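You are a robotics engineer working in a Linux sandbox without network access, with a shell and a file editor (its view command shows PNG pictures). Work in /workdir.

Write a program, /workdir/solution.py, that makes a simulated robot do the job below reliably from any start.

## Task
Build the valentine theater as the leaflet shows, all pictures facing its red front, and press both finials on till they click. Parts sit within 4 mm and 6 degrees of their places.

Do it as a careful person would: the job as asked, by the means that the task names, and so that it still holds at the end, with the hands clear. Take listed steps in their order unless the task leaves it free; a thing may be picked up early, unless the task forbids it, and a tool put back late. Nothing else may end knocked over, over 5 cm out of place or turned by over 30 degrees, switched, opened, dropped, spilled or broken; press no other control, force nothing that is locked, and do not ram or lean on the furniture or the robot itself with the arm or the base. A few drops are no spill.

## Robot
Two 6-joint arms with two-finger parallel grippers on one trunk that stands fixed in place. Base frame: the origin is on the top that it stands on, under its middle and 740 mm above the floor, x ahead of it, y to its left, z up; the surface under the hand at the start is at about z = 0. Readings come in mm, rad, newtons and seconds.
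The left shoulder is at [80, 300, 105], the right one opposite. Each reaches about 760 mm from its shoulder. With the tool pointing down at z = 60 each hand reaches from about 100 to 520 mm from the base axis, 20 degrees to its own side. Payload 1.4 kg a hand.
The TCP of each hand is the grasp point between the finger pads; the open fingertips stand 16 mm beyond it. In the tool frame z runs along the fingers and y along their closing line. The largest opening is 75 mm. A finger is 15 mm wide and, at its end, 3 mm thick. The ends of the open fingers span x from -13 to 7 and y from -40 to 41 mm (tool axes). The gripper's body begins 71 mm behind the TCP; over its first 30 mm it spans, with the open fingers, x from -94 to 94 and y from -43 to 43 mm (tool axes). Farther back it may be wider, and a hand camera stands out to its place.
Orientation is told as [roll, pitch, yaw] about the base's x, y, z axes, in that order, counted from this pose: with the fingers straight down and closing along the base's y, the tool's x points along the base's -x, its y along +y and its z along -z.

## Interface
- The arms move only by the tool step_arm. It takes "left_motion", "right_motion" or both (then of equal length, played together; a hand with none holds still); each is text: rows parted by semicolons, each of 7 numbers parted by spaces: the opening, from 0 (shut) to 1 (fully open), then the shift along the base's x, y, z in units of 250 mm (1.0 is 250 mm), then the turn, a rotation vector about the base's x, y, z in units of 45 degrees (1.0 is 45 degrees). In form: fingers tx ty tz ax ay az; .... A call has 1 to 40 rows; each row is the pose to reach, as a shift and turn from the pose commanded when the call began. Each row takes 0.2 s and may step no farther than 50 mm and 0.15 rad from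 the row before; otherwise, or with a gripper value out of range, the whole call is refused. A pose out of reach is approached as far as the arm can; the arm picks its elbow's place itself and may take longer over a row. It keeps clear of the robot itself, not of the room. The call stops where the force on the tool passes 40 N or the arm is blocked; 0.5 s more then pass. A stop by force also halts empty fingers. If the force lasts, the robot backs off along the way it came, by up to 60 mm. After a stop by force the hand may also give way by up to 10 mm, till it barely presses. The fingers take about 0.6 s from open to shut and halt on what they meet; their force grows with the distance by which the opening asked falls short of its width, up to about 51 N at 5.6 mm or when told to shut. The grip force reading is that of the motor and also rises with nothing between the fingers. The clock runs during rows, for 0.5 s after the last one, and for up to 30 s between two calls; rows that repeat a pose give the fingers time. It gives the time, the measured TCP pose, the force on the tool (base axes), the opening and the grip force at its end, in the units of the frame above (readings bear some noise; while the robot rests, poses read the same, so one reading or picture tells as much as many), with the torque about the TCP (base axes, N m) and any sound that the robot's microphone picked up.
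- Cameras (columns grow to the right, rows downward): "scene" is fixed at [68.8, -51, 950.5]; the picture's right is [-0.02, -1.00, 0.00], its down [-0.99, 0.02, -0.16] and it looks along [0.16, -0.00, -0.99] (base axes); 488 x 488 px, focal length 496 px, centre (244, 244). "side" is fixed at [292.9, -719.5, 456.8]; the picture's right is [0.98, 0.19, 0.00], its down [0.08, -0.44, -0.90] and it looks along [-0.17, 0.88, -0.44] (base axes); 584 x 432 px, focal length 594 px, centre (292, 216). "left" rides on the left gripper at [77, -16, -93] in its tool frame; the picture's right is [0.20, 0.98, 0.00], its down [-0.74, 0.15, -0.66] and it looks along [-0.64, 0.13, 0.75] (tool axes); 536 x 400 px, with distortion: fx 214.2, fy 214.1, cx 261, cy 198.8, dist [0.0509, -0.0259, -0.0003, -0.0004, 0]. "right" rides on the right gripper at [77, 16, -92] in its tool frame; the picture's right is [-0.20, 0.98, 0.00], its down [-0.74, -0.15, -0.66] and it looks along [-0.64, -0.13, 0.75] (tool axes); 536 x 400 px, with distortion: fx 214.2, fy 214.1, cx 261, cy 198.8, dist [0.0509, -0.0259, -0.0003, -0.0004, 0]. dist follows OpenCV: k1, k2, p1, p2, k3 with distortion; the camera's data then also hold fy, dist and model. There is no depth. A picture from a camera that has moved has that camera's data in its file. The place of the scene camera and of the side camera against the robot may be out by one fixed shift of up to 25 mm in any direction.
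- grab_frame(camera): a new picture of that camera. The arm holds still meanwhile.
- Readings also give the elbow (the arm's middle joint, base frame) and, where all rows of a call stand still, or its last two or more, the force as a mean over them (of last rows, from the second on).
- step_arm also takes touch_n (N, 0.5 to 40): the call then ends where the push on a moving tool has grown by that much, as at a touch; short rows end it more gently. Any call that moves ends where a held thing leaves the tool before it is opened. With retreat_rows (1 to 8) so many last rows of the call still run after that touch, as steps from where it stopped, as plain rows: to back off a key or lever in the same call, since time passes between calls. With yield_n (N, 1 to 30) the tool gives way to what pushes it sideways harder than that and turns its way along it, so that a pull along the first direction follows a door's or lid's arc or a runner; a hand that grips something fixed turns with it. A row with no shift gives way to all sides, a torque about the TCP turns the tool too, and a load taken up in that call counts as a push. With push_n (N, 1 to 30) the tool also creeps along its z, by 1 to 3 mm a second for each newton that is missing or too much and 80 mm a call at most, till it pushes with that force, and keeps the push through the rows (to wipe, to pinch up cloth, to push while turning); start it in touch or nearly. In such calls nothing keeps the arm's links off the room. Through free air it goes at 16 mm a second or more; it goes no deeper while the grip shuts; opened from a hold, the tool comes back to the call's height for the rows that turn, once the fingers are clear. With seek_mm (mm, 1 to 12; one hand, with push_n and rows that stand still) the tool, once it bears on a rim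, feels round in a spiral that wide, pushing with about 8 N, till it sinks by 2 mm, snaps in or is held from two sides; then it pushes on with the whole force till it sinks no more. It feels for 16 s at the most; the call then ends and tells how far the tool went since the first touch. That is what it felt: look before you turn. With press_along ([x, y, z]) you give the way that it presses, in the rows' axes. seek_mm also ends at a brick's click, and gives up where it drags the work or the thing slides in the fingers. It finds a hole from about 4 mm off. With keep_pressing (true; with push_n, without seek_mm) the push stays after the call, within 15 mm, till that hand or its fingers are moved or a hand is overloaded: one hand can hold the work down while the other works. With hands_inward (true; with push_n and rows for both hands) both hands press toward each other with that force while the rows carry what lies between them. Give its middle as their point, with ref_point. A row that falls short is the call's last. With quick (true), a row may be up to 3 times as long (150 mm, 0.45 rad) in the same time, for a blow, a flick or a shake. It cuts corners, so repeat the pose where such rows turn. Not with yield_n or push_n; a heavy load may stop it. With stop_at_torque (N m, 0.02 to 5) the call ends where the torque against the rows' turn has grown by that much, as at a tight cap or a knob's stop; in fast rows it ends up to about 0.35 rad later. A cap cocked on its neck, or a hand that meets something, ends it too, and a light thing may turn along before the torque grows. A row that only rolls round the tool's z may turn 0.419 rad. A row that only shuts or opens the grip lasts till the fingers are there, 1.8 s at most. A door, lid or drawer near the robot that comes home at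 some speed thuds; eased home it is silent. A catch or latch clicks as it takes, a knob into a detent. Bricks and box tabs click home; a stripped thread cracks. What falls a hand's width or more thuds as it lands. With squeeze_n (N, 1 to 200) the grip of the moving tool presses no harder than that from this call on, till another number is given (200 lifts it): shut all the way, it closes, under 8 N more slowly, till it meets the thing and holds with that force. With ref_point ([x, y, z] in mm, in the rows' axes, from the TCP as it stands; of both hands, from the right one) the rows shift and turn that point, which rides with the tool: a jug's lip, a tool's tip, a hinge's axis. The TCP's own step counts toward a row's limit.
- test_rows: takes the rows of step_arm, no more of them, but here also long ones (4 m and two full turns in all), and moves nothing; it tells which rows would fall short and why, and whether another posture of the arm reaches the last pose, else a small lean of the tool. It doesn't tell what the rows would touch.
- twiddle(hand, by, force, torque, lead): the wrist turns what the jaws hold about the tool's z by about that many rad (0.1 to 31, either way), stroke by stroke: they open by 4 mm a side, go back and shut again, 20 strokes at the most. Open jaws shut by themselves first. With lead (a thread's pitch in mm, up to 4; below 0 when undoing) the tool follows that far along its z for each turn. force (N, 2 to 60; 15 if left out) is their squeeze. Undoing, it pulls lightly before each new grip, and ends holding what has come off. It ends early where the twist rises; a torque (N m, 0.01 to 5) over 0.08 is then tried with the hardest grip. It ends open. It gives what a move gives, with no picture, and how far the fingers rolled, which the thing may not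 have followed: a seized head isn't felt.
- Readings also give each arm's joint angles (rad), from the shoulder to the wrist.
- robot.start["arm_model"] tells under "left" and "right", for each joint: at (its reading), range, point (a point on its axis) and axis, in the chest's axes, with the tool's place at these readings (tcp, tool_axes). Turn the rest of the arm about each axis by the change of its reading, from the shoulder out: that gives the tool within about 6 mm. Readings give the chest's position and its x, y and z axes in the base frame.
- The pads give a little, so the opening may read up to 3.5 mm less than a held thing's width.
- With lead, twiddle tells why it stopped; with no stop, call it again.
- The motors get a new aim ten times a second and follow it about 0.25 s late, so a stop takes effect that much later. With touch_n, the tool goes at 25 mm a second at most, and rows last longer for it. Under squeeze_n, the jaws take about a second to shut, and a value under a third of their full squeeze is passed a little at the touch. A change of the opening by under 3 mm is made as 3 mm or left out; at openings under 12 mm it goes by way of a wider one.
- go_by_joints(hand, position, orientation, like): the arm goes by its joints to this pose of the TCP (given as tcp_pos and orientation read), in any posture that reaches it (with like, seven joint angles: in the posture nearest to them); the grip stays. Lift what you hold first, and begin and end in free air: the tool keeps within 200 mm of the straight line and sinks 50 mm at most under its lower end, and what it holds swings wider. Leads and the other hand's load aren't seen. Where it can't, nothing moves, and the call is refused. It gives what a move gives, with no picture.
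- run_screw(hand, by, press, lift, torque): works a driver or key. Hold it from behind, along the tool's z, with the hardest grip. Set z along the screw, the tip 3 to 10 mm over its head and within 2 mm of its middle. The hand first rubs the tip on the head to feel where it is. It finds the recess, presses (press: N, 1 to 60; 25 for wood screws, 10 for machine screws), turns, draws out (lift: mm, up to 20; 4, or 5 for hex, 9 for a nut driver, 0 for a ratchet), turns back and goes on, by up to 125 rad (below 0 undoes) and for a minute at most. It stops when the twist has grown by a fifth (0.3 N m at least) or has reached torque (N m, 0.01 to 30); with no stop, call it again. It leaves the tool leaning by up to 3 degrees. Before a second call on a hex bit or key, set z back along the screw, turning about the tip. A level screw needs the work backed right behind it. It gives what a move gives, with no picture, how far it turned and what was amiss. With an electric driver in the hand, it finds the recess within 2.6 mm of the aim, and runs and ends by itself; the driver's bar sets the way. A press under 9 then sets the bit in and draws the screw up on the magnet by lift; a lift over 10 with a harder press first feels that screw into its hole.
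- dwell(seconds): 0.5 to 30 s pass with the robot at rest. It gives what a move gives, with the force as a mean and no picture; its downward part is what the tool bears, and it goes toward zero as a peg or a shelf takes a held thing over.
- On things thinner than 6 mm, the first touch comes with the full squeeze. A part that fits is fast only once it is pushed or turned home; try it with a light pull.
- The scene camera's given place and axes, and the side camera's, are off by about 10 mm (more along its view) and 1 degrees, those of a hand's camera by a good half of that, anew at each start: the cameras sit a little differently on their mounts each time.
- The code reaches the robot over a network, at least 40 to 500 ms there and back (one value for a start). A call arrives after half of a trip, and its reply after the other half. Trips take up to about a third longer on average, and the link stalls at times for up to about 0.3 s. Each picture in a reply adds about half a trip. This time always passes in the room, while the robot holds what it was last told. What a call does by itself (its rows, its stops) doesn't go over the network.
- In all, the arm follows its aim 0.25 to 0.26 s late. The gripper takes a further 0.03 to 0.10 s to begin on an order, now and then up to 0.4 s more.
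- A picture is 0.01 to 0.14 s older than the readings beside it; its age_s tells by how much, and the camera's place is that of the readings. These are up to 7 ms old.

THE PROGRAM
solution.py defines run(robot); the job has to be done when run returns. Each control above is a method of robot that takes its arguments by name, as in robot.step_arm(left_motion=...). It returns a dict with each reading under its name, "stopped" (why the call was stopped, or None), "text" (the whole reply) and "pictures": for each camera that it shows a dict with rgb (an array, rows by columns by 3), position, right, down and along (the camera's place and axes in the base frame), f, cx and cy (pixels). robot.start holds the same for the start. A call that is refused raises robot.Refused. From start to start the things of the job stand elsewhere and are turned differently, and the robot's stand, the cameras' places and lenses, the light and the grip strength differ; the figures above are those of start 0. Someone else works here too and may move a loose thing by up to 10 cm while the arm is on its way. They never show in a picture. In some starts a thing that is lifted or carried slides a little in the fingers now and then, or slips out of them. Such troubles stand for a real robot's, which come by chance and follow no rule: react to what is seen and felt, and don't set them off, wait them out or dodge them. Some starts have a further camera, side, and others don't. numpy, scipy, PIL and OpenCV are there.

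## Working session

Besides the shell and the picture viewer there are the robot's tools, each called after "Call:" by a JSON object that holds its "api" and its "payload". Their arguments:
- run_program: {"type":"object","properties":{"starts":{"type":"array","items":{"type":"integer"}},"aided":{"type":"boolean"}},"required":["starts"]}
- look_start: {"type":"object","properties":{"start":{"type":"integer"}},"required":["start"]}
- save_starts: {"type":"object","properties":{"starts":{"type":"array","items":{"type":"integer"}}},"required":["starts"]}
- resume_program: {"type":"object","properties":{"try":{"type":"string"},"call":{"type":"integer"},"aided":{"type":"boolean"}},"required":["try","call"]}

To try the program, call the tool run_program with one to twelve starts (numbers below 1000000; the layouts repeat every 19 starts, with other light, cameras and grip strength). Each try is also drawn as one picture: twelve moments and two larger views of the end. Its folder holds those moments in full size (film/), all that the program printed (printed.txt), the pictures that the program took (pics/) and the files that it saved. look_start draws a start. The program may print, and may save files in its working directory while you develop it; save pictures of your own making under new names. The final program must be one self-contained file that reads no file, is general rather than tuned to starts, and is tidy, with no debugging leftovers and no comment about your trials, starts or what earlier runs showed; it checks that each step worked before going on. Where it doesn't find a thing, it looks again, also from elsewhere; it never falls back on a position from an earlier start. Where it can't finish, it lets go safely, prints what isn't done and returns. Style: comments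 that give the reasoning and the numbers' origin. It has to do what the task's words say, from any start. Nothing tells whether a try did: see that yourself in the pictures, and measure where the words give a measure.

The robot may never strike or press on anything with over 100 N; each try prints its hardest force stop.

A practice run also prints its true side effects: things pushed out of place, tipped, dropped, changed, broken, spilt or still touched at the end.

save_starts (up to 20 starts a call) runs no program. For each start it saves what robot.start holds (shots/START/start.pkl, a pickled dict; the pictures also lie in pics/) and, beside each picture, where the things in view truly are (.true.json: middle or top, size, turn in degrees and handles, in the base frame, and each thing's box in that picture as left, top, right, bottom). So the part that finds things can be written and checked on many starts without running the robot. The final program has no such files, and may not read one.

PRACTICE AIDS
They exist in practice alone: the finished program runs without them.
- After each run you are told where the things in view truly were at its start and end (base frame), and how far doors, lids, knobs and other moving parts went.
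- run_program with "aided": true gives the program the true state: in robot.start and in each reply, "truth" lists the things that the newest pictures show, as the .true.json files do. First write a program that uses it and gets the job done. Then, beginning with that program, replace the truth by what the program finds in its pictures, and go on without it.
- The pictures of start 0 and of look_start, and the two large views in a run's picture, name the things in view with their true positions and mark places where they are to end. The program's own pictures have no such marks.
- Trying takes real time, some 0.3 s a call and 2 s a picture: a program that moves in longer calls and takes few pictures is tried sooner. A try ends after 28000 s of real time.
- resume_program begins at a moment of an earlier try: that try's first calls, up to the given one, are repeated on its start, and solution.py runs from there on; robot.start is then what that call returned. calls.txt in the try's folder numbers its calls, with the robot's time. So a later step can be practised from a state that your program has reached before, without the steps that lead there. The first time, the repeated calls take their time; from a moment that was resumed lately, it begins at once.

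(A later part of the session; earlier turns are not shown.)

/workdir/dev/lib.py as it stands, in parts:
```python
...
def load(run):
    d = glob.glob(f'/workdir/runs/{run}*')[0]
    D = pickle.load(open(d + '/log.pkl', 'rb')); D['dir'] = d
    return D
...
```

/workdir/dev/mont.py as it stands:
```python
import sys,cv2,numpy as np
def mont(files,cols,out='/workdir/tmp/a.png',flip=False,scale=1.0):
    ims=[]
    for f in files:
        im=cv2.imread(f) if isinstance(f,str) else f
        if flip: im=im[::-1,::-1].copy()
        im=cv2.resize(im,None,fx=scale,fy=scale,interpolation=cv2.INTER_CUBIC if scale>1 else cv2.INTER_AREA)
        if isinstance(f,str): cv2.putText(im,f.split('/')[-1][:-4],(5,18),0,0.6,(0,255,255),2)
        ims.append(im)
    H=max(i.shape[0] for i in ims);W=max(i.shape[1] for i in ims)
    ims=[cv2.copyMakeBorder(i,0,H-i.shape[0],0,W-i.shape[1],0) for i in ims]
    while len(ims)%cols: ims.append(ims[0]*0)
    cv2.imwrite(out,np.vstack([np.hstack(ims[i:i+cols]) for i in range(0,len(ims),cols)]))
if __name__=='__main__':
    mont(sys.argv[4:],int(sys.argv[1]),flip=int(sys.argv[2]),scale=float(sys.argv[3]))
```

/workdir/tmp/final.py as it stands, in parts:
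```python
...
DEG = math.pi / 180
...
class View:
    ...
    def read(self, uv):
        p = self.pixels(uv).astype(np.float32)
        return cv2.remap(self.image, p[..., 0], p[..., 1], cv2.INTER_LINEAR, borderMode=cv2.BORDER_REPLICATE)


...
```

```bash
cd /workdir && cat dev/sd.sh dev/tr.py dev/show.py dev/zoom.py | head -80; grep -n "" runs/019_start72/said.txt | sed -n '/PLAN blue/,/PLAN green/p' | cut -c1-220 | head -120
```

```text
#!/bin/bash
# sd.sh run a b : said lines between calls, shortened
awk -v a=$2 -v b=$3 '{n=substr($1,2)+0; if(n>=a&&n<=b) print}' /workdir/runs/$1/said.txt | sed -E 's/\(([-0-9.]+), ([-0-9.]+), ([-0-9.]+)\)/\1:\3/g; s/  +/ /g' | cut -c1-${W:-190}
# truth of stage and walls against the belief, at each fit
exec(open('/workdir/dev/lib.py').read())
run=sys.argv[1]; a,b=map(int,sys.argv[2].split('-'))
D=load(run)
def things(tr): return tr['things'] if isinstance(tr,dict) else tr
t={x['name']:x for x in things(D['start']['truth'])}
B=inv(pose(rz(t['theater board']['yaw']+90),t['theater board']['centre'][:2]+[0])); y0=t['theater board']['yaw']
seen=set()
for i,s in enumerate(D['states']):
    if not a<=s['n']<=b or s['n'] in seen: continue
    seen.add(s['n'])
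    nxt=next((x for x in D['states'][i:] if x['n']>s['n']),None)
    val=(nxt['before']['value'] if nxt else s['after'])
    tr=things(D['log'][s['n']-1][2].get('truth') or [])
    out=[]
    for x in tr:
        if any(k in x['name'] for k in sys.argv[3:] or ('stage','wall')):
            out.append('%s %s %.1f %s'%(x['name'][-12:],apply(B,x['centre']).round(1),(x['yaw']-y0+45)%90-45, x.get('tilt','')))
    bel=' '.join('%s %s'%(n,apply(val[n],(0,0,70 if 'wall' in n else 16)).round(1)) for n in ('stage','wall_a','wall_b'))
    print(s['n'],' | '.join(out),'|| ',bel)
exec(open('/workdir/dev/lib.py').read())
# show.py run scale cols n1 n2 ... : overlays of the states whose call number is n
D=load(sys.argv[1]); ims=[]
for n in map(int,sys.argv[4:]):
    s=[s for s in D['states'] if s['n']+D.get('first',0)==n][int(os.environ.get('K',0))]
    b,vs=state(D,s)
    for v in vs:
        if v.name[0] not in os.environ.get('CAM','lr'): continue
        im=overlay(b,v,s=float(sys.argv[2])); cv2.putText(im,'%d %s %.2f'%(n,v.name,s['fit'][v.name][0]),(3,16),0,0.6,(0,255,255),2); ims.append(im)
mont(ims,int(sys.argv[3]))
exec(open('/workdir/dev/lib.py').read())
# zoom.py run part radius scale cols n... : overlays round a part
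D=load(sys.argv[1]); ims=[]; part=sys.argv[2]
for n in map(int,sys.argv[6:]):
    s=[s for s in D['states'] if s['n']+D.get('first',0)==n][int(os.environ.get('K',0))]
    b,vs=state(D,s)
    for v in vs:
        if v.name[0] not in os.environ.get('CAM','lrs'): continue
        c=apply(b.pose(part),SHAPES[part].cloud.mean(0))
        im=overlay(b,v,s=float(sys.argv[4]),crop=(c,float(sys.argv[3]))); cv2.putText(im,'%d %s'%(n,v.name[:5]),(3,16),0,0.6,(0,255,255),2); ims.append(im)
mont(ims,int(sys.argv[5]))
54:[164] PLAN blue right hd90 t43 at(0, -13, 92) 0 False None 2.88
55:[166] approach blue [ 0.38 85.  ] [-0.03  0.01 -0.01  0.02 -0.08  0.09]
56:[170] approach blue [ 0.39 92.  ] [-0.02 -0.01 -0.01  0.   -0.03  0.04]
57:[172] width 2.1 50.4 [0.2, -0.6, 0.7] [ 0.89 -0.89  0.27  0.3   0.03 -0.11]
58:[174] lifted 26 [  0.46 104.  ] [ 0.69 -0.35  0.51  0.06 -0.13 -0.13] 2.1
59:[174] bring 1.61 0
60:[175] watch 40 (np.float64(0.67), array([-120.43,   85.25,  152.71]))
61:[178] check [  0.47 244.  ] moved [ 0.11  0.11  0.08 -0.09  0.24  0.01] since taken [ 0.81 -0.24  0.6 ]
62:[178] mark blue over
63:[185] check [  0.49 217.  ] moved [-0.03  0.07  0.02 -0.05 -0.01  0.01] since taken [ 0.77 -0.17  0.62]
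64:[185] hover [0. 0. 0.] off [ 0.09 -0.16 -0.61 -0.11  0.13 -0.28]
65:[194] feel False [(107.9, -0.4, 0.6), (107.7, 0.6, -0.7), (106.4, 0.5, 0.4), (106.3, 1.6, 0.7), (103.1, -0.4, 0.0), (102.2, -0.1, 0.0)] max 0.7 [  0.39  -0.07 102.2    0.04  -0.06   0.06]
66:[215] feel True [(12.9, -0.1, -0.7), (10.7, 0.7, -0.4), (8.1, 1.1, 0.2), (4.8, 0.8, 0.4), (3.1, 0.6, 0.1), (1.6, 0.6, 0.2), (-0.2, 0.3, -0.4), (-0.5, 1.5, -0.3), (-1.4, 2.1, 4.5)] max 4.5 [ 0.68  0.64 -1.4   0.23 -0.2
67:[218] mark left
68:[220] left blue [ 0.42 55.  ] [ 0.13  0.47 -0.17 -0.21  0.03  0.15]
69:[220] cpu 87
70:[223] mark yellow
71:[223] PLAN yellow right hd90 t46 at(0, 0, 98) 0 False None 2.78
72:[225] approach yellow [ 0.08 87.  ] [-0.01  0.01  0.   -0.   -0.03  0.02]
73:[231] approach yellow [ 0.05 87.  ] [-0.   -0.    0.   -0.01 -0.01 -0.01]
74:[236] width 0.0 39.3 [1.6, 0.4, 0.8] [ 1.47  4.68 -0.63 -0.57  0.5   0.72]
75:[237] trouble the fingers closed to 0 mm on the yellow
76:[240] mark yellow
77:[240] PLAN yellow right hd90 t46 at(0, 0, 98) 0 False None 2.78
78:[242] approach yellow [ 0.04 89.  ] [-0.01  0.    0.   -0.    0.01  0.01]
79:[249] approach yellow [ 0.05 90.  ] [ 0.   -0.    0.   -0.01  0.05 -0.01]
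80:[254] width 0.0 39.1 [1.4, -0.4, 2.5] [ 2.06  3.86 -1.32 -0.42  0.52  0.68]
81:[255] trouble the fingers closed to 0 mm on the yellow
82:[258] mark yellow
83:[258] PLAN yellow right hd90 t46 at(0, 0, 98) 0 False None 2.78
84:[260] approach yellow [ 0.06 88.  ] [-0.01  0.01 -0.    0.   -0.06  0.02]
85:[266] approach yellow [ 0.04 89.  ] [ 0.01 -0.01  0.   -0.01  0.05 -0.02]
86:[273] width 0.0 39.5 [-0.4, 0.2, -0.2] [ 3.12  3.92 -0.07 -0.54  0.52  0.81]
87:[274] trouble the fingers closed to 0 mm on the yellow
88:[277] mark yellow
89:[277] PLAN yellow right hd90 t46 at(0, 0, 98) 0 False None 2.79
90:[279] approach yellow [ 0.08 87.  ] [-0.    0.01  0.   -0.   -0.01  0.02]
91:[285] approach yellow [ 0.04 89.  ] [-0.01 -0.    0.   -0.01  0.04  0.  ]
92:[293] width 0.0 39.5 [0.6, -0.4, 1.7] [ 2.99  3.09 -0.61 -0.46  0.71  0.43]
93:[294] trouble the fingers closed to 0 mm on the yellow
94:[296] STOP right hand out of reach, approached as far as the arm can row 22 (row 22: joint 4 at its end (1 is at the shoulder); short by 12.0 mm and 0.052 rad)
95:[297] mark yellow
96:[297] PLAN yellow right hd90 t46 at(0, 0, 98) 0 False None 2.79
97:[299] approach yellow [ 0.08 84.  ] [-0.01  0.01 -0.    0.   -0.17  0.01]
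98:[305] approach yellow [ 0.04 89.  ] [ 0.   -0.    0.   -0.01  0.05 -0.  ]
99:[312] width 0.0 39.6 [0.8, 0.1, 1.6] [ 1.74  4.3  -0.25 -0.33  0.13  0.78]
100:[313] trouble the fingers closed to 0 mm on the yellow
101:[316] mark yellow
102:[316] PLAN yellow right hd90 t46 at(0, 0, 98) 0 False None 2.8
103:[318] approach yellow [ 0.08 87.  ] [-0.02  0.01 -0.    0.   -0.01  0.02]
104:[325] approach yellow [ 0.04 88.  ] [ 0.    0.    0.01 -0.01  0.07  0.  ]
105:[334] width 0.0 39.7 [0.4, -0.2, 0.7] [ 2.5   3.49  0.65 -0.52  0.23  0.46]
106:[335] trouble the fingers closed to 0 mm on the yellow
107:[338] mark yellow
108:[338] PLAN yellow right hd90 t46 at(0, 0, 98) 0 False None 2.8
109:[340] approach yellow [ 0.06 87.  ] [-0.03  0.01  0.    0.   -0.04  0.02]
110:[347] approach yellow [ 0.04 87.  ] [-0.   -0.    0.   -0.01  0.06  0.01]
111:[354] width 0.0 39.2 [1.5, -0.9, 2.4] [ 2.98  3.79 -0.7  -0.62  0.63  0.73]
112:[355] trouble the fingers closed to 0 mm on the yellow
113:[358] mark yellow
114:[358] PLAN yellow right hd90 t46 at(0, 0, 98) 0 False None 2.8
115:[360] approach yellow [ 0.07 90.  ] [-0.03  0.01  0.    0.   -0.03  0.02]
116:[367] approach yellow [ 0.04 88.  ] [ 0.01 -0.01 -0.   -0.01  0.07  0.  ]
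117:[375] width 0.0 39.0 [-0.7, 0.3, 1.0] [ 2.26  4.4   1.16 -0.69  0.22  0.79]
118:[376] trouble the fingers closed to 0 mm on the yellow
119:[379] mark yellow
120:[379] PLAN yellow right hd90 t46 at(0, 0, 98) 0 False None 2.8
121:[381] approach yellow [ 0.07 87.  ] [-0.03  0.01 -0.    0.   -0.06  0.01]
122:[387] approach yellow [ 0.04 87.  ] [ 0.02 -0.    0.   -0.01  0.07  0.01]
123:[395] width 0.0 39.1 [0.5, 0.0, 0.1] [ 2.3   4.46  1.08 -0.68  0.41  0.64]
124:[396] trouble the fingers closed to 0 mm on the yellow
125:[399] mark yellow
126:[399] PLAN yellow right hd90 t46 at(0, 0, 98) 0 False None 2.81
127:[401] approach yellow [ 0.08 86.  ] [-0.03  0.01 -0.    0.   -0.03  0.01]
128:[407] approach yellow [ 0.04 88.  ] [ 0.02 -0.    0.   -0.01  0.08  0.  ]
129:[416] width 0.0 39.1 [1.2, 0.7, 2.3] [ 1.66  4.77  1.8  -0.74 -0.2   0.76]
130:[417] trouble the fingers closed to 0 mm on the yellow
131:[420] mark yellow
132:[420] PLAN yellow right hd90 t46 at(0, 0, 98) 0 False None 2.81
133:[422] approach yellow [ 0.07 86.  ] [-0.02  0.01 -0.01  0.   -0.05  0.01]
134:[428] approach yellow [ 0.07 86.  ] [ 0.   -0.02 -0.02  0.03  0.11 -0.  ]
135:[437] width 2.1 51.1 [0.0, -1.2, 2.2] [-0.65  0.56  0.55 -0.19 -0.26  0.23]
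136:[439] lifted 26 [  0.21 103.  ] [-0.01 -0.07  0.39  0.15 -0.01  0.01] 2.1
137:[439] bring 1.63 0
138:[441] watch 40 (np.float64(0.5), array([-155.48,   21.37,  193.54]))
139:[444] check [  0.53 165.  ] moved [-1.39 -0.09  1.04 -0.09 -0.52 -0.15] since taken [-1.4  -0.16  1.43]
140:[444] mark yellow over
141:[452] check [  0.49 176.  ] moved [-0.28 -0.    0.29 -0.05 -0.07 -0.01] since taken [-1.68 -0.16  1.72]
142:[452] hover [-0.  0.  0.] off [-0.55  1.17 -0.13  0.1   0.31 -0.29]
143:[461] feel False [(108.6, 0.3, -0.8), (108.5, 1.4, 0.2), (106.5, 0.6, -0.1), (105.4, 0.7, 0.7), (104.4, 0.9, 1.5), (102.8, 0.5, 0.3)] max 1.5 [ -0.3    0.23 102.78   0.08   0.05   0.13]
144:[484] feel True [(7.4, 0.4, 0.5), (4.5, 0.5, 0.3), (3.8, 1.3, -0.1), (2.2, 1.2, 0.3), (0.3, 0.8, 0.7), (-0.4, 1.6, -0.9), (-1.2, 2.3, 0.6), (-1.3, 3.7, 2.0), (-1.7, 4.8, 5.5)] max 5.5 [-0.44  1.37 -1.74  0.25 -0.24 -
145:[487] mark left
146:[489] left yellow [ 0.4 94. ] [-0.16  0.14 -0.12 -0.17  0.03  0.05]
147:[489] cpu 148
148:[492] mark green
149:[492] PLAN green right hd90 t43 at(0, 0, 98) 0 False None 2.9
```

```bash
cd /workdir && sed -n 1,200p dev/lib.py | cut -c1-200; CAM=rs python3 dev/show.py 019_start72 1.3 2 223 225 231
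```

```text
import sys,pickle,time,json,glob,copy,os
sys.path.insert(0,'/workdir/dev')
for _f in sorted(glob.glob('/workdir/src/[a-z]_*.py')): exec(compile(open(_f).read(),_f,'exec'))
from mont import mont
np.set_printoptions(precision=2, suppress=True, linewidth=170)
def overlay(belief, view, names=None, s=2, crop=None):
    view.T = belief.pose(view.name)
    E = Edges(view, belief.bodies(view.name), names or belief.things(), spacing=5.0)
    im = cv2.resize(np.clip(view.image[:, :, ::-1] * 128, 0, 255).astype(np.uint8), None, fx=s, fy=s, interpolation=cv2.INTER_CUBIC)
    if len(E.uv):
        E.match(3); d, m = E.pick(np.zeros(len(E.uv)), 1.5)
        for i, p in enumerate((view.pixels(E.uv) + 0.5) * s - 0.5):
            good = m[i] > 0.15 and abs(d[i]) < 1
            cv2.circle(im, tuple(int(v * 16) for v in p), 14, (0, 255, 0) if good else (0, 0, 255), -1, cv2.LINE_AA, 4)
    if crop is not None:
        c = (view.pixels(view.project(np.array(crop[0], float))[0]) * s).astype(int); r = int(crop[1] * s)
        im = cv2.getRectSubPix(im, (2 * r, 2 * r), (float(c[0]), float(c[1])))
    return im[::-1, ::-1].copy() if view.name.split()[0] in SIDE else im
def truth_board(k):
    t = {x['name']: x for x in json.load(open(glob.glob(f'/workdir/shots/{k}/pics/*scene.true.json')[0]))['things']}['theater board']
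    return pose(rz(t['yaw'] + 90), t['centre'][:2] + [0])
class Dummy:
    def __init__(s, start): s.start = start
def load(run):
    d = glob.glob(f'/workdir/runs/{run}*')[0]
    D = pickle.load(open(d + '/log.pkl', 'rb')); D['dir'] = d
    return D
def picture(D, n):
    """view for call number n (1-based)"""
    name, kw, r = D['log'][n - 1]; c = kw['camera']; p = dict(r['pictures'][c]); p['rgb'] = cv2.imdecode(p['rgb'], 1)
    return View(c + ' camera', p)
def state(D, s, after=True):
    b = Belief(); b.__dict__.update(copy.deepcopy(s['before'])); b.cov = b.cov.astype(float)
    if after: b.value = dict(s['after'])
    views = []
    for c in s['cams']:
        n = max(i + 1 for i in range(s['n']) if D['log'][i][0] == 'grab_frame' and D['log'][i][1]['camera'] + ' camera' == c)
        views.append(picture(D, n))
    for v in views: v.T = b.pose(v.name)
    return b, views
def job_at(D, n):
    import zlib, base64
    g = dict(globals()); exec(open('/workdir/dev/harness.py').read().split('FIRST = 0')[1], g)
    g.update(zlib=zlib, base64=base64, CHECKPOINT=base64.b64encode(D['marks'][n][1]))
    return g['restore'](Dummy({}))
```

View /workdir/tmp/a.png

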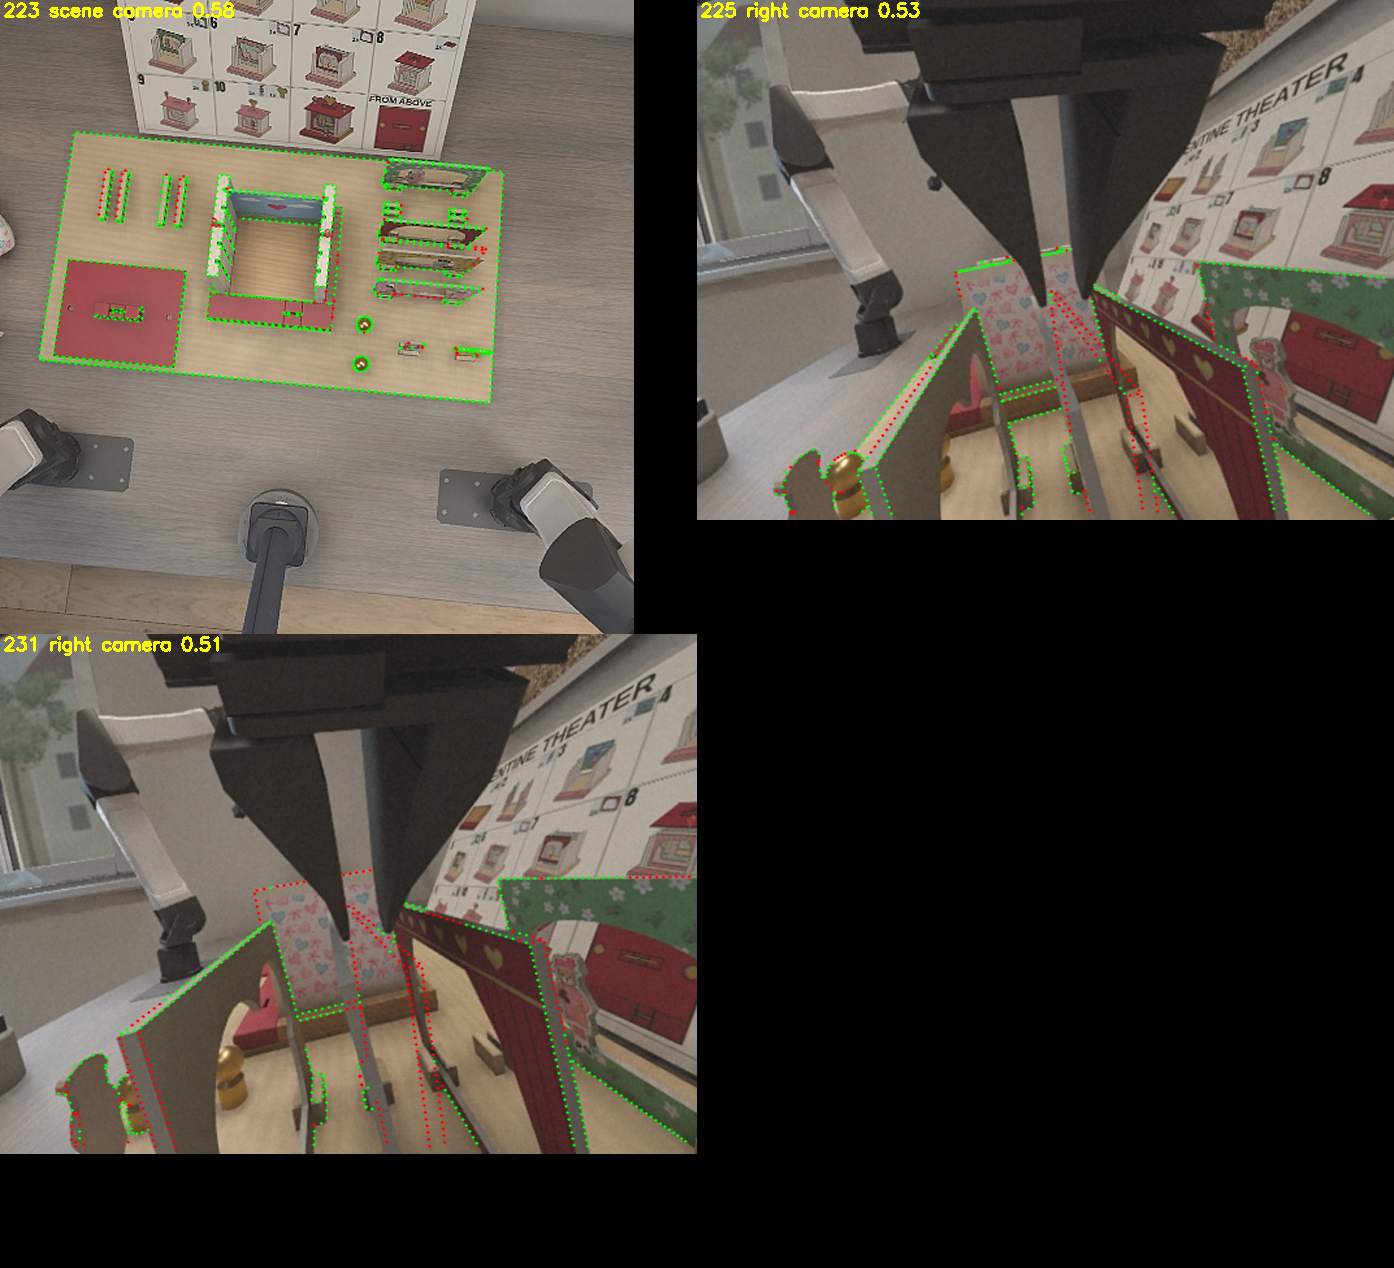

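```bash
cd /workdir && cat > dev/t54.py <<'E'
exec(open('/workdir/dev/lib.py').read())
run,part=sys.argv[1:3]; D=load(run); lim=int(sys.argv[3])
last=None
for s in D['states']:
    if s['n']>lim or part not in s['after'] or part in s['before'].get('holder',{}): continue
    T=s['after'][part]; sp=s['before']['span'][part]; sd=np.sqrt(np.diag(s['before']['cov'][sp,sp].astype(float)))
    cur=np.r_[T[:3,3],Rotation.from_matrix(T[:3,:3]).as_rotvec()/DEG]
    print(s['n'],s['cams'],cur.round(1),'sd lean %.2f'%(sd[4]/DEG),np.round(s['fit'].get(part,(0,0)),2))
E
python3 dev/t54.py 019_start72 yellow 226 | cut -c1-170
```

```text
4 ['left camera'] [  13.  -196.     6.     0.     2.3   -0. ] sd lean 0.50 [0 0]
4 ['left camera'] [  12.9 -196.     5.9   -0.     1.6    0. ] sd lean 0.50 [ 0.22 31.  ]
6 ['left camera'] [  12.9 -196.     5.9   -0.     1.6    0. ] sd lean 0.43 [0 0]
6 ['left camera'] [  12.9 -196.2    6.    -0.     1.7   -0. ] sd lean 0.43 [ 0.13 57.  ]
8 ['left camera'] [  12.9 -196.2    6.    -0.     1.7   -0. ] sd lean 0.36 [0 0]
8 ['left camera'] [  12.9 -196.3    6.1    0.     1.6    0. ] sd lean 0.36 [ 0.24 39.  ]
10 ['left camera'] [  12.9 -196.3    6.1    0.     1.6    0. ] sd lean 0.34 [0 0]
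10 ['left camera'] [  12.8 -196.1    6.     0.     1.7    0.1] sd lean 0.34 [ 0.23 15.  ]
13 ['right camera'] [  12.8 -196.1    6.     0.     1.7    0.1] sd lean 0.34 [0 0]
13 ['right camera'] [  12.8 -195.7    6.1   -0.1    1.6    0.1] sd lean 0.34 [ 0.07 42.  ]
15 ['right camera'] [  12.8 -195.7    6.1   -0.1    1.6    0.1] sd lean 0.32 [0 0]
15 ['right camera'] [  12.8 -195.7    6.1   -0.1    1.6    0.1] sd lean 0.32 [0. 0.]
17 ['right camera'] [  12.8 -195.7    6.1   -0.1    1.6    0.1] sd lean 0.32 [0 0]
17 ['right camera'] [  12.8 -195.7    5.9    0.1    1.4   -0. ] sd lean 0.32 [ 0.13 18.  ]
19 ['right camera'] [  12.8 -195.7    5.9    0.1    1.4   -0. ] sd lean 0.32 [0 0]
19 ['right camera'] [  12.8 -195.6    5.9    0.1    1.4   -0. ] sd lean 0.32 [0. 5.]
21 ['scene camera'] [  12.8 -195.8    5.9    0.     2.1   -0. ] sd lean 0.74 [ 0.28 43.  ]
21 ['scene camera'] [  12.8 -195.8    5.9    0.     2.1   -0. ] sd lean 0.74 [ 0.31 43.  ]
21 ['scene camera'] [  12.8 -195.8    5.9    0.     2.1   -0. ] sd lean 0.74 [ 0.31 43.  ]
21 ['scene camera'] [  12.8 -195.8    5.9    0.     2.3   -0. ] sd lean 0.40 [ 0.34 43.  ]
21 ['scene camera'] [  12.8 -195.9    5.9    0.     2.4   -0. ] sd lean 0.29 [ 0.34 43.  ]
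21 ['scene camera'] [  12.8 -195.9    6.    -0.     2.5   -0. ] sd lean 0.25 [ 0.34 43.  ]
24 ['right camera'] [  12.8 -195.9    5.9   -0.     2.5   -0. ] sd lean 0.22 [0. 0.]
24 ['right camera'] [  12.8 -195.9    5.9   -0.     2.5   -0. ] sd lean 0.22 [0. 0.]
30 ['right camera'] [  12.8 -195.9    5.9   -0.     2.5   -0. ] sd lean 0.22 [0. 0.]
30 ['right camera'] [  12.8 -195.9    5.9   -0.     2.5   -0. ] sd lean 0.22 [0. 0.]
38 ['right camera'] [  12.8 -195.9    5.9   -0.     2.5   -0. ] sd lean 0.22 [0. 0.]
38 ['right camera'] [  12.8 -195.9    5.9   -0.     2.5   -0. ] sd lean 0.22 [0. 0.]
38 ['right camera'] [  12.8 -195.9    5.9   -0.     2.5   -0. ] sd lean 0.22 [0. 0.]
38 ['right camera'] [  12.8 -195.9    5.9   -0.     2.5   -0. ] sd lean 0.22 [0. 0.]
38 ['right camera'] [  12.8 -195.9    5.9   -0.     2.5   -0. ] sd lean 0.22 [0. 0.]
38 ['right camera'] [  12.8 -195.9    5.9   -0.     2.5   -0. ] sd lean 0.22 [0. 0.]
42 ['left camera', 'right camera'] [  12.7 -195.9    6.    -0.     2.5    0. ] sd lean 0.22 [ 0.27 26.  ]
42 ['left camera', 'right camera'] [  12.7 -195.9    6.    -0.     2.5    0. ] sd lean 0.22 [ 0.27 26.  ]
42 ['left camera', 'right camera'] [  12.7 -195.9    6.    -0.     2.5    0. ] sd lean 0.22 [ 0.27 26.  ]
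42 ['left camera', 'right camera'] [  12.7 -195.9    6.    -0.     2.5    0. ] sd lean 0.22 [ 0.27 26.  ]
42 ['left camera', 'right camera'] [  12.7 -195.9    6.    -0.     2.5    0. ] sd lean 0.22 [ 0.27 26.  ]
42 ['left camera', 'right camera'] [  12.7 -195.9    6.    -0.     2.5    0. ] sd lean 0.22 [ 0.27 26.  ]
42 ['left camera', 'right camera'] [  12.7 -195.9    6.    -0.     2.5    0. ] sd lean 0.22 [ 0.27 26.  ]
50 ['left camera', 'right camera'] [  12.6 -195.9    6.    -0.     2.5    0. ] sd lean 0.21 [ 0.26 26.  ]
50 ['left camera', 'right camera'] [  12.6 -195.9    6.    -0.     2.5    0. ] sd lean 0.21 [ 0.26 26.  ]
50 ['left camera', 'right camera'] [  12.6 -195.9    6.    -0.     2.5    0. ] sd lean 0.21 [ 0.26 26.  ]
50 ['left camera', 'right camera'] [  12.6 -195.9    6.    -0.     2.5    0. ] sd lean 0.21 [ 0.26 26.  ]
50 ['left camera', 'right camera'] [  12.6 -195.9    6.    -0.     2.5    0. ] sd lean 0.21 [ 0.26 26.  ]
50 ['left camera', 'right camera'] [  12.6 -195.9    6.    -0.     2.5    0. ] sd lean 0.21 [ 0.26 26.  ]
50 ['left camera', 'right camera'] [  12.6 -195.9    6.    -0.     2.5    0. ] sd lean 0.21 [ 0.26 26.  ]
61 ['left camera', 'right camera'] [  12.6 -195.9    6.    -0.     2.5    0. ] sd lean 0.20 [ 0.29 27.  ]
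61 ['left camera', 'right camera'] [  12.6 -195.9    6.    -0.     2.5    0. ] sd lean 0.20 [ 0.29 26.  ]
61 ['left camera', 'right camera'] [  12.6 -195.9    6.    -0.     2.5    0. ] sd lean 0.20 [ 0.28 27.  ]
65 ['scene camera'] [  12.6 -195.9    6.    -0.     2.6    0. ] sd lean 0.70 [ 0.35 43.  ]
65 ['scene camera'] [  12.6 -195.9    6.    -0.     2.7    0. ] sd lean 0.70 [ 0.35 43.  ]
65 ['scene camera'] [  12.6 -195.9    6.    -0.     2.7    0. ] sd lean 0.70 [ 0.35 43.  ]
68 ['left camera'] [  12.6 -195.9    6.1    0.     2.5    0.1] sd lean 0.32 [ 0.19 31.  ]
68 ['left camera'] [  12.6 -195.9    6.1    0.     2.5    0.1] sd lean 0.32 [ 0.19 31.  ]
71 ['left camera'] [  12.5 -195.9    6.1    0.     2.5    0.1] sd lean 0.32 [ 0.29 30.  ]
71 ['left camera'] [  12.5 -195.9    6.1    0.     2.5    0.1] sd lean 0.32 [ 0.29 30.  ]
76 ['left camera'] [  12.5 -195.8    6.2    0.     2.4    0.1] sd lean 0.31 [ 0.21 31.  ]
76 ['left camera'] [  12.5 -195.8    6.2    0.     2.4    0.1] sd lean 0.31 [ 0.21 31.  ]
76 ['left camera'] [  12.5 -195.8    6.2    0.     2.4    0.1] sd lean 0.31 [ 0.21 31.  ]
76 ['left camera'] [  12.5 -195.8    6.2    0.     2.4    0.1] sd lean 0.31 [ 0.21 31.  ]
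76 ['left camera'] [  12.5 -195.8    6.2    0.     2.4    0.1] sd lean 0.31 [ 0.21 31.  ]
76 ['left camera'] [  12.5 -195.8    6.2    0.     2.4    0.1] sd lean 0.31 [ 0.21 31.  ]
80 ['left camera', 'right camera'] [  12.6 -195.8    6.2    0.     2.3    0.1] sd lean 0.31 [  0.07 166.  ]
80 ['left camera', 'right camera'] [  12.6 -195.8    6.2    0.     2.3    0.1] sd lean 0.31 [  0.07 166.  ]
80 ['left camera', 'right camera'] [  12.6 -195.8    6.2    0.     2.3    0.1] sd lean 0.31 [  0.07 166.  ]
80 ['left camera', 'right camera'] [  12.6 -195.8    6.2    0.     2.3    0.1] sd lean 0.31 [  0.07 166.  ]
80 ['left camera', 'right camera'] [  12.6 -195.8    6.2    0.     2.3    0.1] sd lean 0.31 [  0.07 166.  ]
80 ['left camera', 'right camera'] [  12.6 -195.8    6.2    0.     2.3    0.1] sd lean 0.31 [  0.07 166.  ]
80 ['left camera', 'right camera'] [  12.6 -195.8    6.2    0.     2.3    0.1] sd lean 0.31 [  0.07 166.  ]
86 ['left camera', 'right camera'] [  12.7 -195.8    6.1   -0.1    2.1    0.2] sd lean 0.26 [  0.09 175.  ]
86 ['left camera', 'right camera'] [  12.7 -195.8    6.1   -0.1    2.1    0.2] sd lean 0.26 [  0.09 175.  ]
86 ['left camera', 'right camera'] [  12.7 -195.8    6.1   -0.1    2.1    0.2] sd lean 0.26 [  0.09 175.  ]
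86 ['left camera', 'right camera'] [  12.7 -195.8    6.1   -0.1    2.1    0.2] sd lean 0.26 [  0.09 175.  ]
86 ['left camera', 'right camera'] [  12.7 -195.8    6.1   -0.1    2.1    0.2] sd lean 0.26 [  0.09 175.  ]
86 ['left camera', 'right camera'] [  12.7 -195.8    6.1   -0.1    2.1    0.2] sd lean 0.26 [  0.09 175.  ]
86 ['left camera', 'right camera'] [  12.7 -195.8    6.1   -0.1    2.1    0.2] sd lean 0.26 [  0.09 174.  ]
112 ['left camera', 'right camera'] [  12.8 -195.7    6.1   -0.1    2.1    0.2] sd lean 0.23 [  0.07 176.  ]
112 ['left camera', 'right camera'] [  12.8 -195.7    6.1   -0.1    2.1    0.2] sd lean 0.23 [  0.08 177.  ]
112 ['left camera', 'right camera'] [  12.8 -195.7    6.1   -0.1    2.1    0.2] sd lean 0.23 [  0.07 176.  ]
115 ['scene camera'] [  12.8 -195.8    6.1   -0.1    2.4    0.2] sd lean 0.70 [ 0.32 43.  ]
115 ['scene camera'] [  12.8 -195.8    6.1   -0.1    2.4    0.2] sd lean 0.70 [ 0.34 43.  ]
115 ['scene camera'] [  12.8 -195.8    6.1   -0.1    2.4    0.2] sd lean 0.70 [ 0.34 43.  ]
117 ['left camera'] [  12.8 -195.8    6.1   -0.1    2.4    0.2] sd lean 0.32 [0. 0.]
117 ['left camera'] [  12.8 -195.8    6.1   -0.1    2.4    0.2] sd lean 0.32 [0. 0.]
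120 ['left camera'] [  12.8 -195.8    6.1   -0.1    2.4    0.2] sd lean 0.32 [0. 0.]
120 ['left camera'] [  12.8 -195.8    6.1   -0.1    2.4    0.2] sd lean 0.32 [0. 0.]
125 ['left camera'] [  12.8 -195.8    6.1   -0.1    2.4    0.2] sd lean 0.32 [0. 0.]
125 ['left camera'] [  12.8 -195.8    6.1   -0.1    2.4    0.2] sd lean 0.32 [0. 0.]
125 ['left camera'] [  12.8 -195.8    6.1   -0.1    2.4    0.2] sd lean 0.32 [0. 0.]
125 ['left camera'] [  12.8 -195.8    6.1   -0.1    2.4    0.2] sd lean 0.32 [0. 0.]
125 ['left camera'] [  12.8 -195.8    6.1   -0.1    2.4    0.2] sd lean 0.32 [0. 0.]
125 ['left camera'] [  12.8 -195.8    6.1   -0.1    2.4    0.2] sd lean 0.32 [0. 0.]
129 ['left camera', 'right camera'] [  12.9 -195.7    6.1   -0.1    2.3    0.2] sd lean 0.32 [ 0.21 71.  ]
129 ['left camera', 'right camera'] [  12.9 -195.7    6.1   -0.1    2.3    0.2] sd lean 0.32 [ 0.21 71.  ]
129 ['left camera', 'right camera'] [  12.9 -195.7    6.1   -0.1    2.3    0.2] sd lean 0.32 [ 0.21 71.  ]
129 ['left camera', 'right camera'] [  12.9 -195.7    6.1   -0.1    2.3    0.2] sd lean 0.32 [ 0.21 71.  ]
129 ['left camera', 'right camera'] [  12.9 -195.7    6.1   -0.1    2.3    0.2] sd lean 0.32 [ 0.21 71.  ]
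129 ['left camera', 'right camera'] [  12.9 -195.7    6.1   -0.1    2.3    0.2] sd lean 0.32 [ 0.21 71.  ]
129 ['left camera', 'right camera'] [  12.9 -195.7    6.1   -0.1    2.3    0.2] sd lean 0.32 [ 0.21 71.  ]
136 ['left camera', 'right camera'] [  13.  -195.7    6.1   -0.     2.2    0.1] sd lean 0.19 [ 0.19 73.  ]
136 ['left camera', 'right camera'] [  13.  -195.7    6.1   -0.     2.2    0.1] sd lean 0.19 [ 0.19 73.  ]
136 ['left camera', 'right camera'] [  13.  -195.7    6.1   -0.     2.2    0.1] sd lean 0.19 [ 0.18 73.  ]
136 ['left camera', 'right camera'] [  13.  -195.7    6.1   -0.     2.2    0.1] sd lean 0.19 [ 0.19 73.  ]
136 ['left camera', 'right camera'] [  13.  -195.7    6.1   -0.     2.2    0.1] sd lean 0.19 [ 0.19 73.  ]
136 ['left camera', 'right camera'] [  13.  -195.7    6.1   -0.     2.2    0.1] sd lean 0.19 [ 0.19 73.  ]
136 ['left camera', 'right camera'] [  13.  -195.7    6.1   -0.     2.2    0.1] sd lean 0.19 [ 0.19 73.  ]
161 ['left camera', 'right camera'] [  13.  -195.7    6.1   -0.     2.1    0.1] sd lean 0.16 [ 0.2 73. ]
161 ['left camera', 'right camera'] [  13.  -195.7    6.1   -0.     2.1    0.1] sd lean 0.16 [ 0.2 73. ]
161 ['left camera', 'right camera'] [  13.  -195.7    6.1   -0.     2.1    0.1] sd lean 0.16 [ 0.2 73. ]
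164 ['scene camera'] [  13.  -195.8    6.1   -0.     2.1    0.1] sd lean 0.68 [ 0.35 43.  ]
164 ['scene camera'] [  13.  -195.8    6.1   -0.     2.1    0.1] sd lean 0.68 [ 0.35 43.  ]
164 ['scene camera'] [  13.  -195.8    6.1   -0.     2.1    0.1] sd lean 0.68 [ 0.35 43.  ]
166 ['right camera'] [  13.  -195.7    6.1   -0.     2.2    0.1] sd lean 0.29 [ 0.01 83.  ]
166 ['right camera'] [  13.  -195.7    6.1   -0.     2.2    0.1] sd lean 0.29 [ 0.01 83.  ]
170 ['right camera'] [  13.  -195.7    6.1   -0.     2.3    0.1] sd lean 0.28 [ 0. 92.]
170 ['right camera'] [  13.  -195.7    6.1   -0.     2.3    0.1] sd lean 0.28 [ 0. 92.]
174 ['right camera'] [  13.  -195.7    6.1   -0.     2.3    0.1] sd lean 0.25 [ 0. 76.]
174 ['right camera'] [  13.  -195.7    6.1   -0.     2.3    0.1] sd lean 0.25 [ 0. 76.]
174 ['right camera'] [  13.  -195.7    6.1   -0.     2.3    0.1] sd lean 0.25 [ 0. 76.]
174 ['right camera'] [  13.  -195.7    6.1   -0.     2.3    0.1] sd lean 0.25 [ 0. 76.]
178 ['left camera', 'right camera'] [  13.  -195.7    6.1   -0.     2.3    0.1] sd lean 0.25 [0. 7.]
178 ['left camera', 'right camera'] [  13.  -195.7    6.1   -0.     2.3    0.1] sd lean 0.25 [0. 6.]
178 ['left camera', 'right camera'] [  13.  -195.7    6.1   -0.     2.3    0.1] sd lean 0.25 [0. 6.]
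178 ['left camera', 'right camera'] [  13.  -195.7    6.1   -0.     2.3    0.1] sd lean 0.25 [0. 7.]
178 ['left camera', 'right camera'] [  13.  -195.7    6.1   -0.     2.3    0.1] sd lean 0.25 [0. 7.]
185 ['left camera', 'right camera'] [  13.  -195.7    6.1   -0.     2.3    0.1] sd lean 0.25 [0.02 7.  ]
185 ['left camera', 'right camera'] [  13.  -195.7    6.1   -0.     2.3    0.1] sd lean 0.25 [0.02 7.  ]
185 ['left camera', 'right camera'] [  13.  -195.7    6.1   -0.     2.3    0.1] sd lean 0.25 [0.02 7.  ]
185 ['left camera', 'right camera'] [  13.  -195.7    6.1   -0.     2.3    0.1] sd lean 0.25 [0.02 7.  ]
185 ['left camera', 'right camera'] [  13.  -195.7    6.1   -0.     2.3    0.1] sd lean 0.25 [0.02 7.  ]
220 ['left camera', 'right camera'] [  13.  -195.7    6.1   -0.     2.2    0.1] sd lean 0.25 [0. 6.]
220 ['left camera', 'right camera'] [  13.  -195.7    6.1   -0.     2.3    0.1] sd lean 0.25 [0. 6.]
220 ['left camera', 'right camera'] [  13.  -195.7    6.1   -0.     2.2    0.1] sd lean 0.25 [0.03 6.  ]
223 ['scene camera'] [  13.  -195.8    6.1   -0.     2.3    0.1] sd lean 0.71 [ 0.37 43.  ]
223 ['scene camera'] [  13.  -195.8    6.1   -0.     2.3    0.1] sd lean 0.71 [ 0.37 43.  ]
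223 ['scene camera'] [  13.  -195.8    6.1   -0.     2.3    0.1] sd lean 0.71 [ 0.37 43.  ]
225 ['right camera'] [  13.  -195.8    6.1   -0.     2.3    0.1] sd lean 0.29 [ 0.08 87.  ]
225 ['right camera'] [  13.  -195.8    6.1   -0.     2.2    0.2] sd lean 2.02 [ 0.08 87.  ]
```

```bash
cd /workdir && for r in runs/017* runs/019*; do echo -n "$r: "; grep -hE "approach (blue|yellow|green|pink|curtain|cat|heart|wall_.)" $r/said.txt | awk '{gsub(/\[|\]/," "); printf "%s:%s ", substr($3,1,2),$4}'; echo; done | cut -c1-330
```

```text
runs/017_start39: wa:0.52 wa:0.6 wa:0.49 wa:0.53 wa:0.55 wa:0.52 bl:0.46 bl:0.46 ye:0.34 ye:0.31 gr:0.43 gr:0.42 pi:0.35 pi:0.35 cu:0.51 cu:0.55 ca:0.65 ca:0.62 he:0.28 he:0.32 
runs/017_start48: wa:0.42 wa:0.45 wa:0.33 wa:0.31 wa:0.62 wa:0.6 bl:0.44 bl:0.47 ye:0.35 ye:0.39 gr:0.45 gr:0.43 gr:0.28 gr:0.05 gr:0.35 gr:0.1 gr:0.32 gr:0.02 pi:0.36 pi:0.38 cu:0.45 cu:0.54 ca:0.63 ca:0.63 he:0.45 he:0.39 
runs/017_start55: wa:0.47 wa:0.51 wa:0.58 wa:0.56 wa:0.56 wa:0.53 bl:0.45 bl:0.45 ye:0.31 ye:0.31 gr:0.41 gr:0.38 gr:0.26 gr:0.15 gr:0.35 gr:0.13 gr:0.3 gr:0.12 gr:0.31 gr:0.07 gr:0.33 gr:0.09 pi:0.35 pi:0.32 cu:0.5 cu:0.53 ca:0.62 ca:0.66 he:0.43 he:0.4 
runs/017_start56: wa:0.51 wa:0.61 wa:0.26 wa:0.26 wa:0.57 wa:0.59 bl:0.33 bl:0.32 ye:0.39 ye:0.34 gr:0.47 gr:0.4 pi:0.38 pi:0.37 cu:0.51 cu:0.48 ca:0.65 ca:0.65 ca:0.61 ca:0.57 he:0.25 he:0.3 
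runs/017_start57: wa:0.47 wa:0.52 wa:0.49 wa:0.47 wa:0.55 wa:0.54 bl:0.38 bl:0.39 ye:0.31 ye:0.33 gr:0.43 gr:0.41 pi:0.36 pi:0.33 cu:0.48 cu:0.54 ca:0.61 ca:0.62 ca:0.56 ca:0.6 he:0.27 he:0.3 
runs/017_start58: wa:0.5 wa:0.53 wa:0.55 wa:0.54 wa:0.55 wa:0.53 bl:0.49 bl:0.49 ye:0.32 ye:0.4 gr:0.39 gr:0.41 pi:0.37 pi:0.4 cu:0.52 cu:0.56 ca:0.67 ca:0.67 he:0.29 he:0.29 
runs/017_start59: wa:0.41 wa:0.35 wa:0.34 wa:0.3 wa:0.23 wa:0.53 bl:0.41 bl:0.46 ye:0.34 ye:0.29 gr:0.4 gr:0.42 pi:0.67 pi:0.7 cu:0.69 cu:0.72 ca:0.62 ca:0.61 he:0.34 he:0.4 he:0.37 he:0.34 
runs/017_start60: wa:0.31 wa:0.31 wa:0.36 wa:0.42 wa:0.43 wa:0.33 bl:0.34 bl:0.33 ye:0.34 ye:0.29 gr:0.37 gr:0.39 pi:0.32 pi:0.34 cu:0.49 cu:0.51 ca:0.66 ca:0.68 he:0.26 he:0.3 
runs/017_start61: wa:0.22 wa:0.38 wa:0.23 wa:0.2 wa:0.4 wa:0.48 bl:0.59 bl:0.6 ye:0.37 ye:0.4 gr:0.43 gr:0.44 gr:0.25 gr:0.08 gr:0.25 gr:0.02 pi:0.32 pi:0.32 cu:0.55 cu:0.57 ca:0.61 ca:0.6 he:0.37 he:0.33 
runs/017_start62: wa:0.34 wa:0.44 wa:0.51 wa:0.52 wa:0.41 wa:0.47 bl:0.42 bl:0.43 ye:0.39 ye:0.45 gr:0.37 gr:0.45 pi:0.45 pi:0.55 cu:0.63 cu:0.65 ca:0.61 ca:0.63 he:0.43 he:0.46 
runs/017_start63: wa:0.42 wa:0.41 wa:0.28 wa:0.33 wa:0.6 wa:0.57 bl:0.34 bl:0.32 ye:0.3 ye:0.23 gr:0.36 gr:0.38 pi:0.13 pi:0.24 cu:0.49 cu:0.56 ca:0.47 ca:0.47 ca:0.58 ca:0.59 he:0.32 he:0.41 
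runs/017_start64: wa:0.45 wa:0.5 wa:0.39 wa:0.37 wa:0.53 wa:0.58 bl:0.43 bl:0.46 ye:0.33 ye:0.34 gr:0.41 gr:0.4 gr:0.31 gr:0.17 gr:0.32 gr:0.08 pi:0.4 pi:0.36 cu:0.51 cu:0.51 ca:0.59 ca:0.56 he:0.46 he:0.4 
runs/019_start55: wa:0.48 wa:0.53 wa:0.57 wa:0.57 wa:0.53 wa:0.51 bl:0.4 bl:0.39 ye:0.34 ye:0.29 gr:0.42 gr:0.4 pi:0.35 pi:0.29 cu:0.51 cu:0.54 ca:0.62 ca:0.64 he:0.42 he:0.41 
runs/019_start61: wa:0.23 wa:0.36 wa:0.32 wa:0.56 wa:0.31 wa:0.32 bl:0.59 bl:0.64 ye:0.35 ye:0.37 gr:0.4 gr:0.45 gr:0.42 gr:0.44 pi:0.35 pi:0.42 cu:0.54 cu:0.57 ca:0.64 ca:0.6 he:0.41 he:0.35 
runs/019_start65: wa:0.48 wa:0.5 wa:0.25 wa:0.25 wa:0.62 wa:0.59 bl:0.36 bl:0.35 ye:0.32 ye:0.31 gr:0.4 gr:0.42 pi:0.36 pi:0.37 cu:0.57 cu:0.59 ca:0.46 ca:0.48 ca:0.61 ca:0.61 he:0.35 he:0.38 
runs/019_start66: wa:0.48 wa:0.46 wa:0.24 wa:0.24 wa:0.53 wa:0.56 bl:0.37 bl:0.4 ye:0.32 ye:0.29 gr:0.45 gr:0.38 pi:0.36 pi:0.48 cu:0.5 cu:0.55 ca:0.6 ca:0.58 he:0.26 he:0.32 
runs/019_start67: wa:0.49 wa:0.5 wa:0.49 wa:0.52 wa:0.47 wa:0.5 bl:0.4 bl:0.44 ye:0.38 ye:0.38 gr:0.41 gr:0.42 pi:0.33 pi:0.33 cu:0.52 cu:0.58 ca:0.65 ca:0.67 he:0.28 he:0.28 
runs/019_start68: wa:0.34 wa:0.19 wa:0.49 wa:0.47 wa:0.27 wa:0.25 bl:0.43 bl:0.69 ye:0.34 ye:0.38 gr:0.44 gr:0.42 pi:0.35 pi:0.34 cu:0.48 cu:0.51 ca:0.63 ca:0.63 he:0.42 he:0.38 
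runs/019_start69: wa:0.65 wa:0.62 wa:0.49 wa:0.46 wa:0.55 wa:0.53 bl:0.41 bl:0.43 ye:0.33 ye:0.36 gr:0.43 gr:0.39 pi:0.35 pi:0.3 cu:0.55 cu:0.57 ca:0.59 ca:0.58 he:0.26 he:0.31 
runs/019_start70: wa:0.66 wa:0.76 wa:0.37 wa:0.47 wa:0.68 wa:0.64 bl:0.47 bl:0.42 ye:0.24 ye:0.36 gr:0.42 gr:0.35 pi:0.35 pi:0.34 cu:0.52 cu:0.56 ca:0.6 ca:0.63 he:0.31 he:0.38 
runs/019_start71: wa:0.12 wa:0.24 wa:0.26 wa:0.36 wa:0.46 wa:0.23 bl:0.4 bl:0.35 ye:0.36 ye:0.39 gr:0.35 gr:0.44 pi:0.36 pi:0.37 cu:0.51 cu:0.57 ca:0.65 ca:0.62 he:0.38 he:0.3 
runs/019_start72: wa:0.42 wa:0.46 wa:0.3 wa:0.31 wa:0.46 wa:0.41 bl:0.38 bl:0.39 ye:0.08 ye:0.05 ye:0.04 ye:0.05 ye:0.06 ye:0.04 ye:0.08 ye:0.04 ye:0.08 ye:0.04 ye:0.08 ye:0.04 ye:0.06 ye:0.04 ye:0.07 ye:0.04 ye:0.07 ye:0.04 ye:0.08 ye:0.04 ye:0.07 ye:0.07 gr:0.25 gr:0.33 pi:0.09 pi:0.34 cu:0.43 cu:0.5 ca:0.64 ca:0.65 he:0.25 he
runs/019_start73: wa:0.48 wa:0.53 wa:0.45 wa:0.43 wa:0.52 wa:0.52 bl:0.36 bl:0.4 ye:0.29 ye:0.26 gr:0.38 gr:0.4 pi:0.31 pi:0.32 cu:0.46 cu:0.51 ca:0.62 ca:0.61 ca:0.57 ca:0.58 he:0.24 he:0.33 
runs/019_start74: wa:0.6 wa:0.55 wa:0.53 wa:0.59 wa:0.58 wa:0.56 bl:0.33 bl:0.34 ye:0.28 ye:0.28 gr:0.39 gr:0.36 pi:0.31 pi:0.35 cu:0.52 cu:0.55 ca:0.59 ca:0.57 he:0.4 he:0.35 
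```

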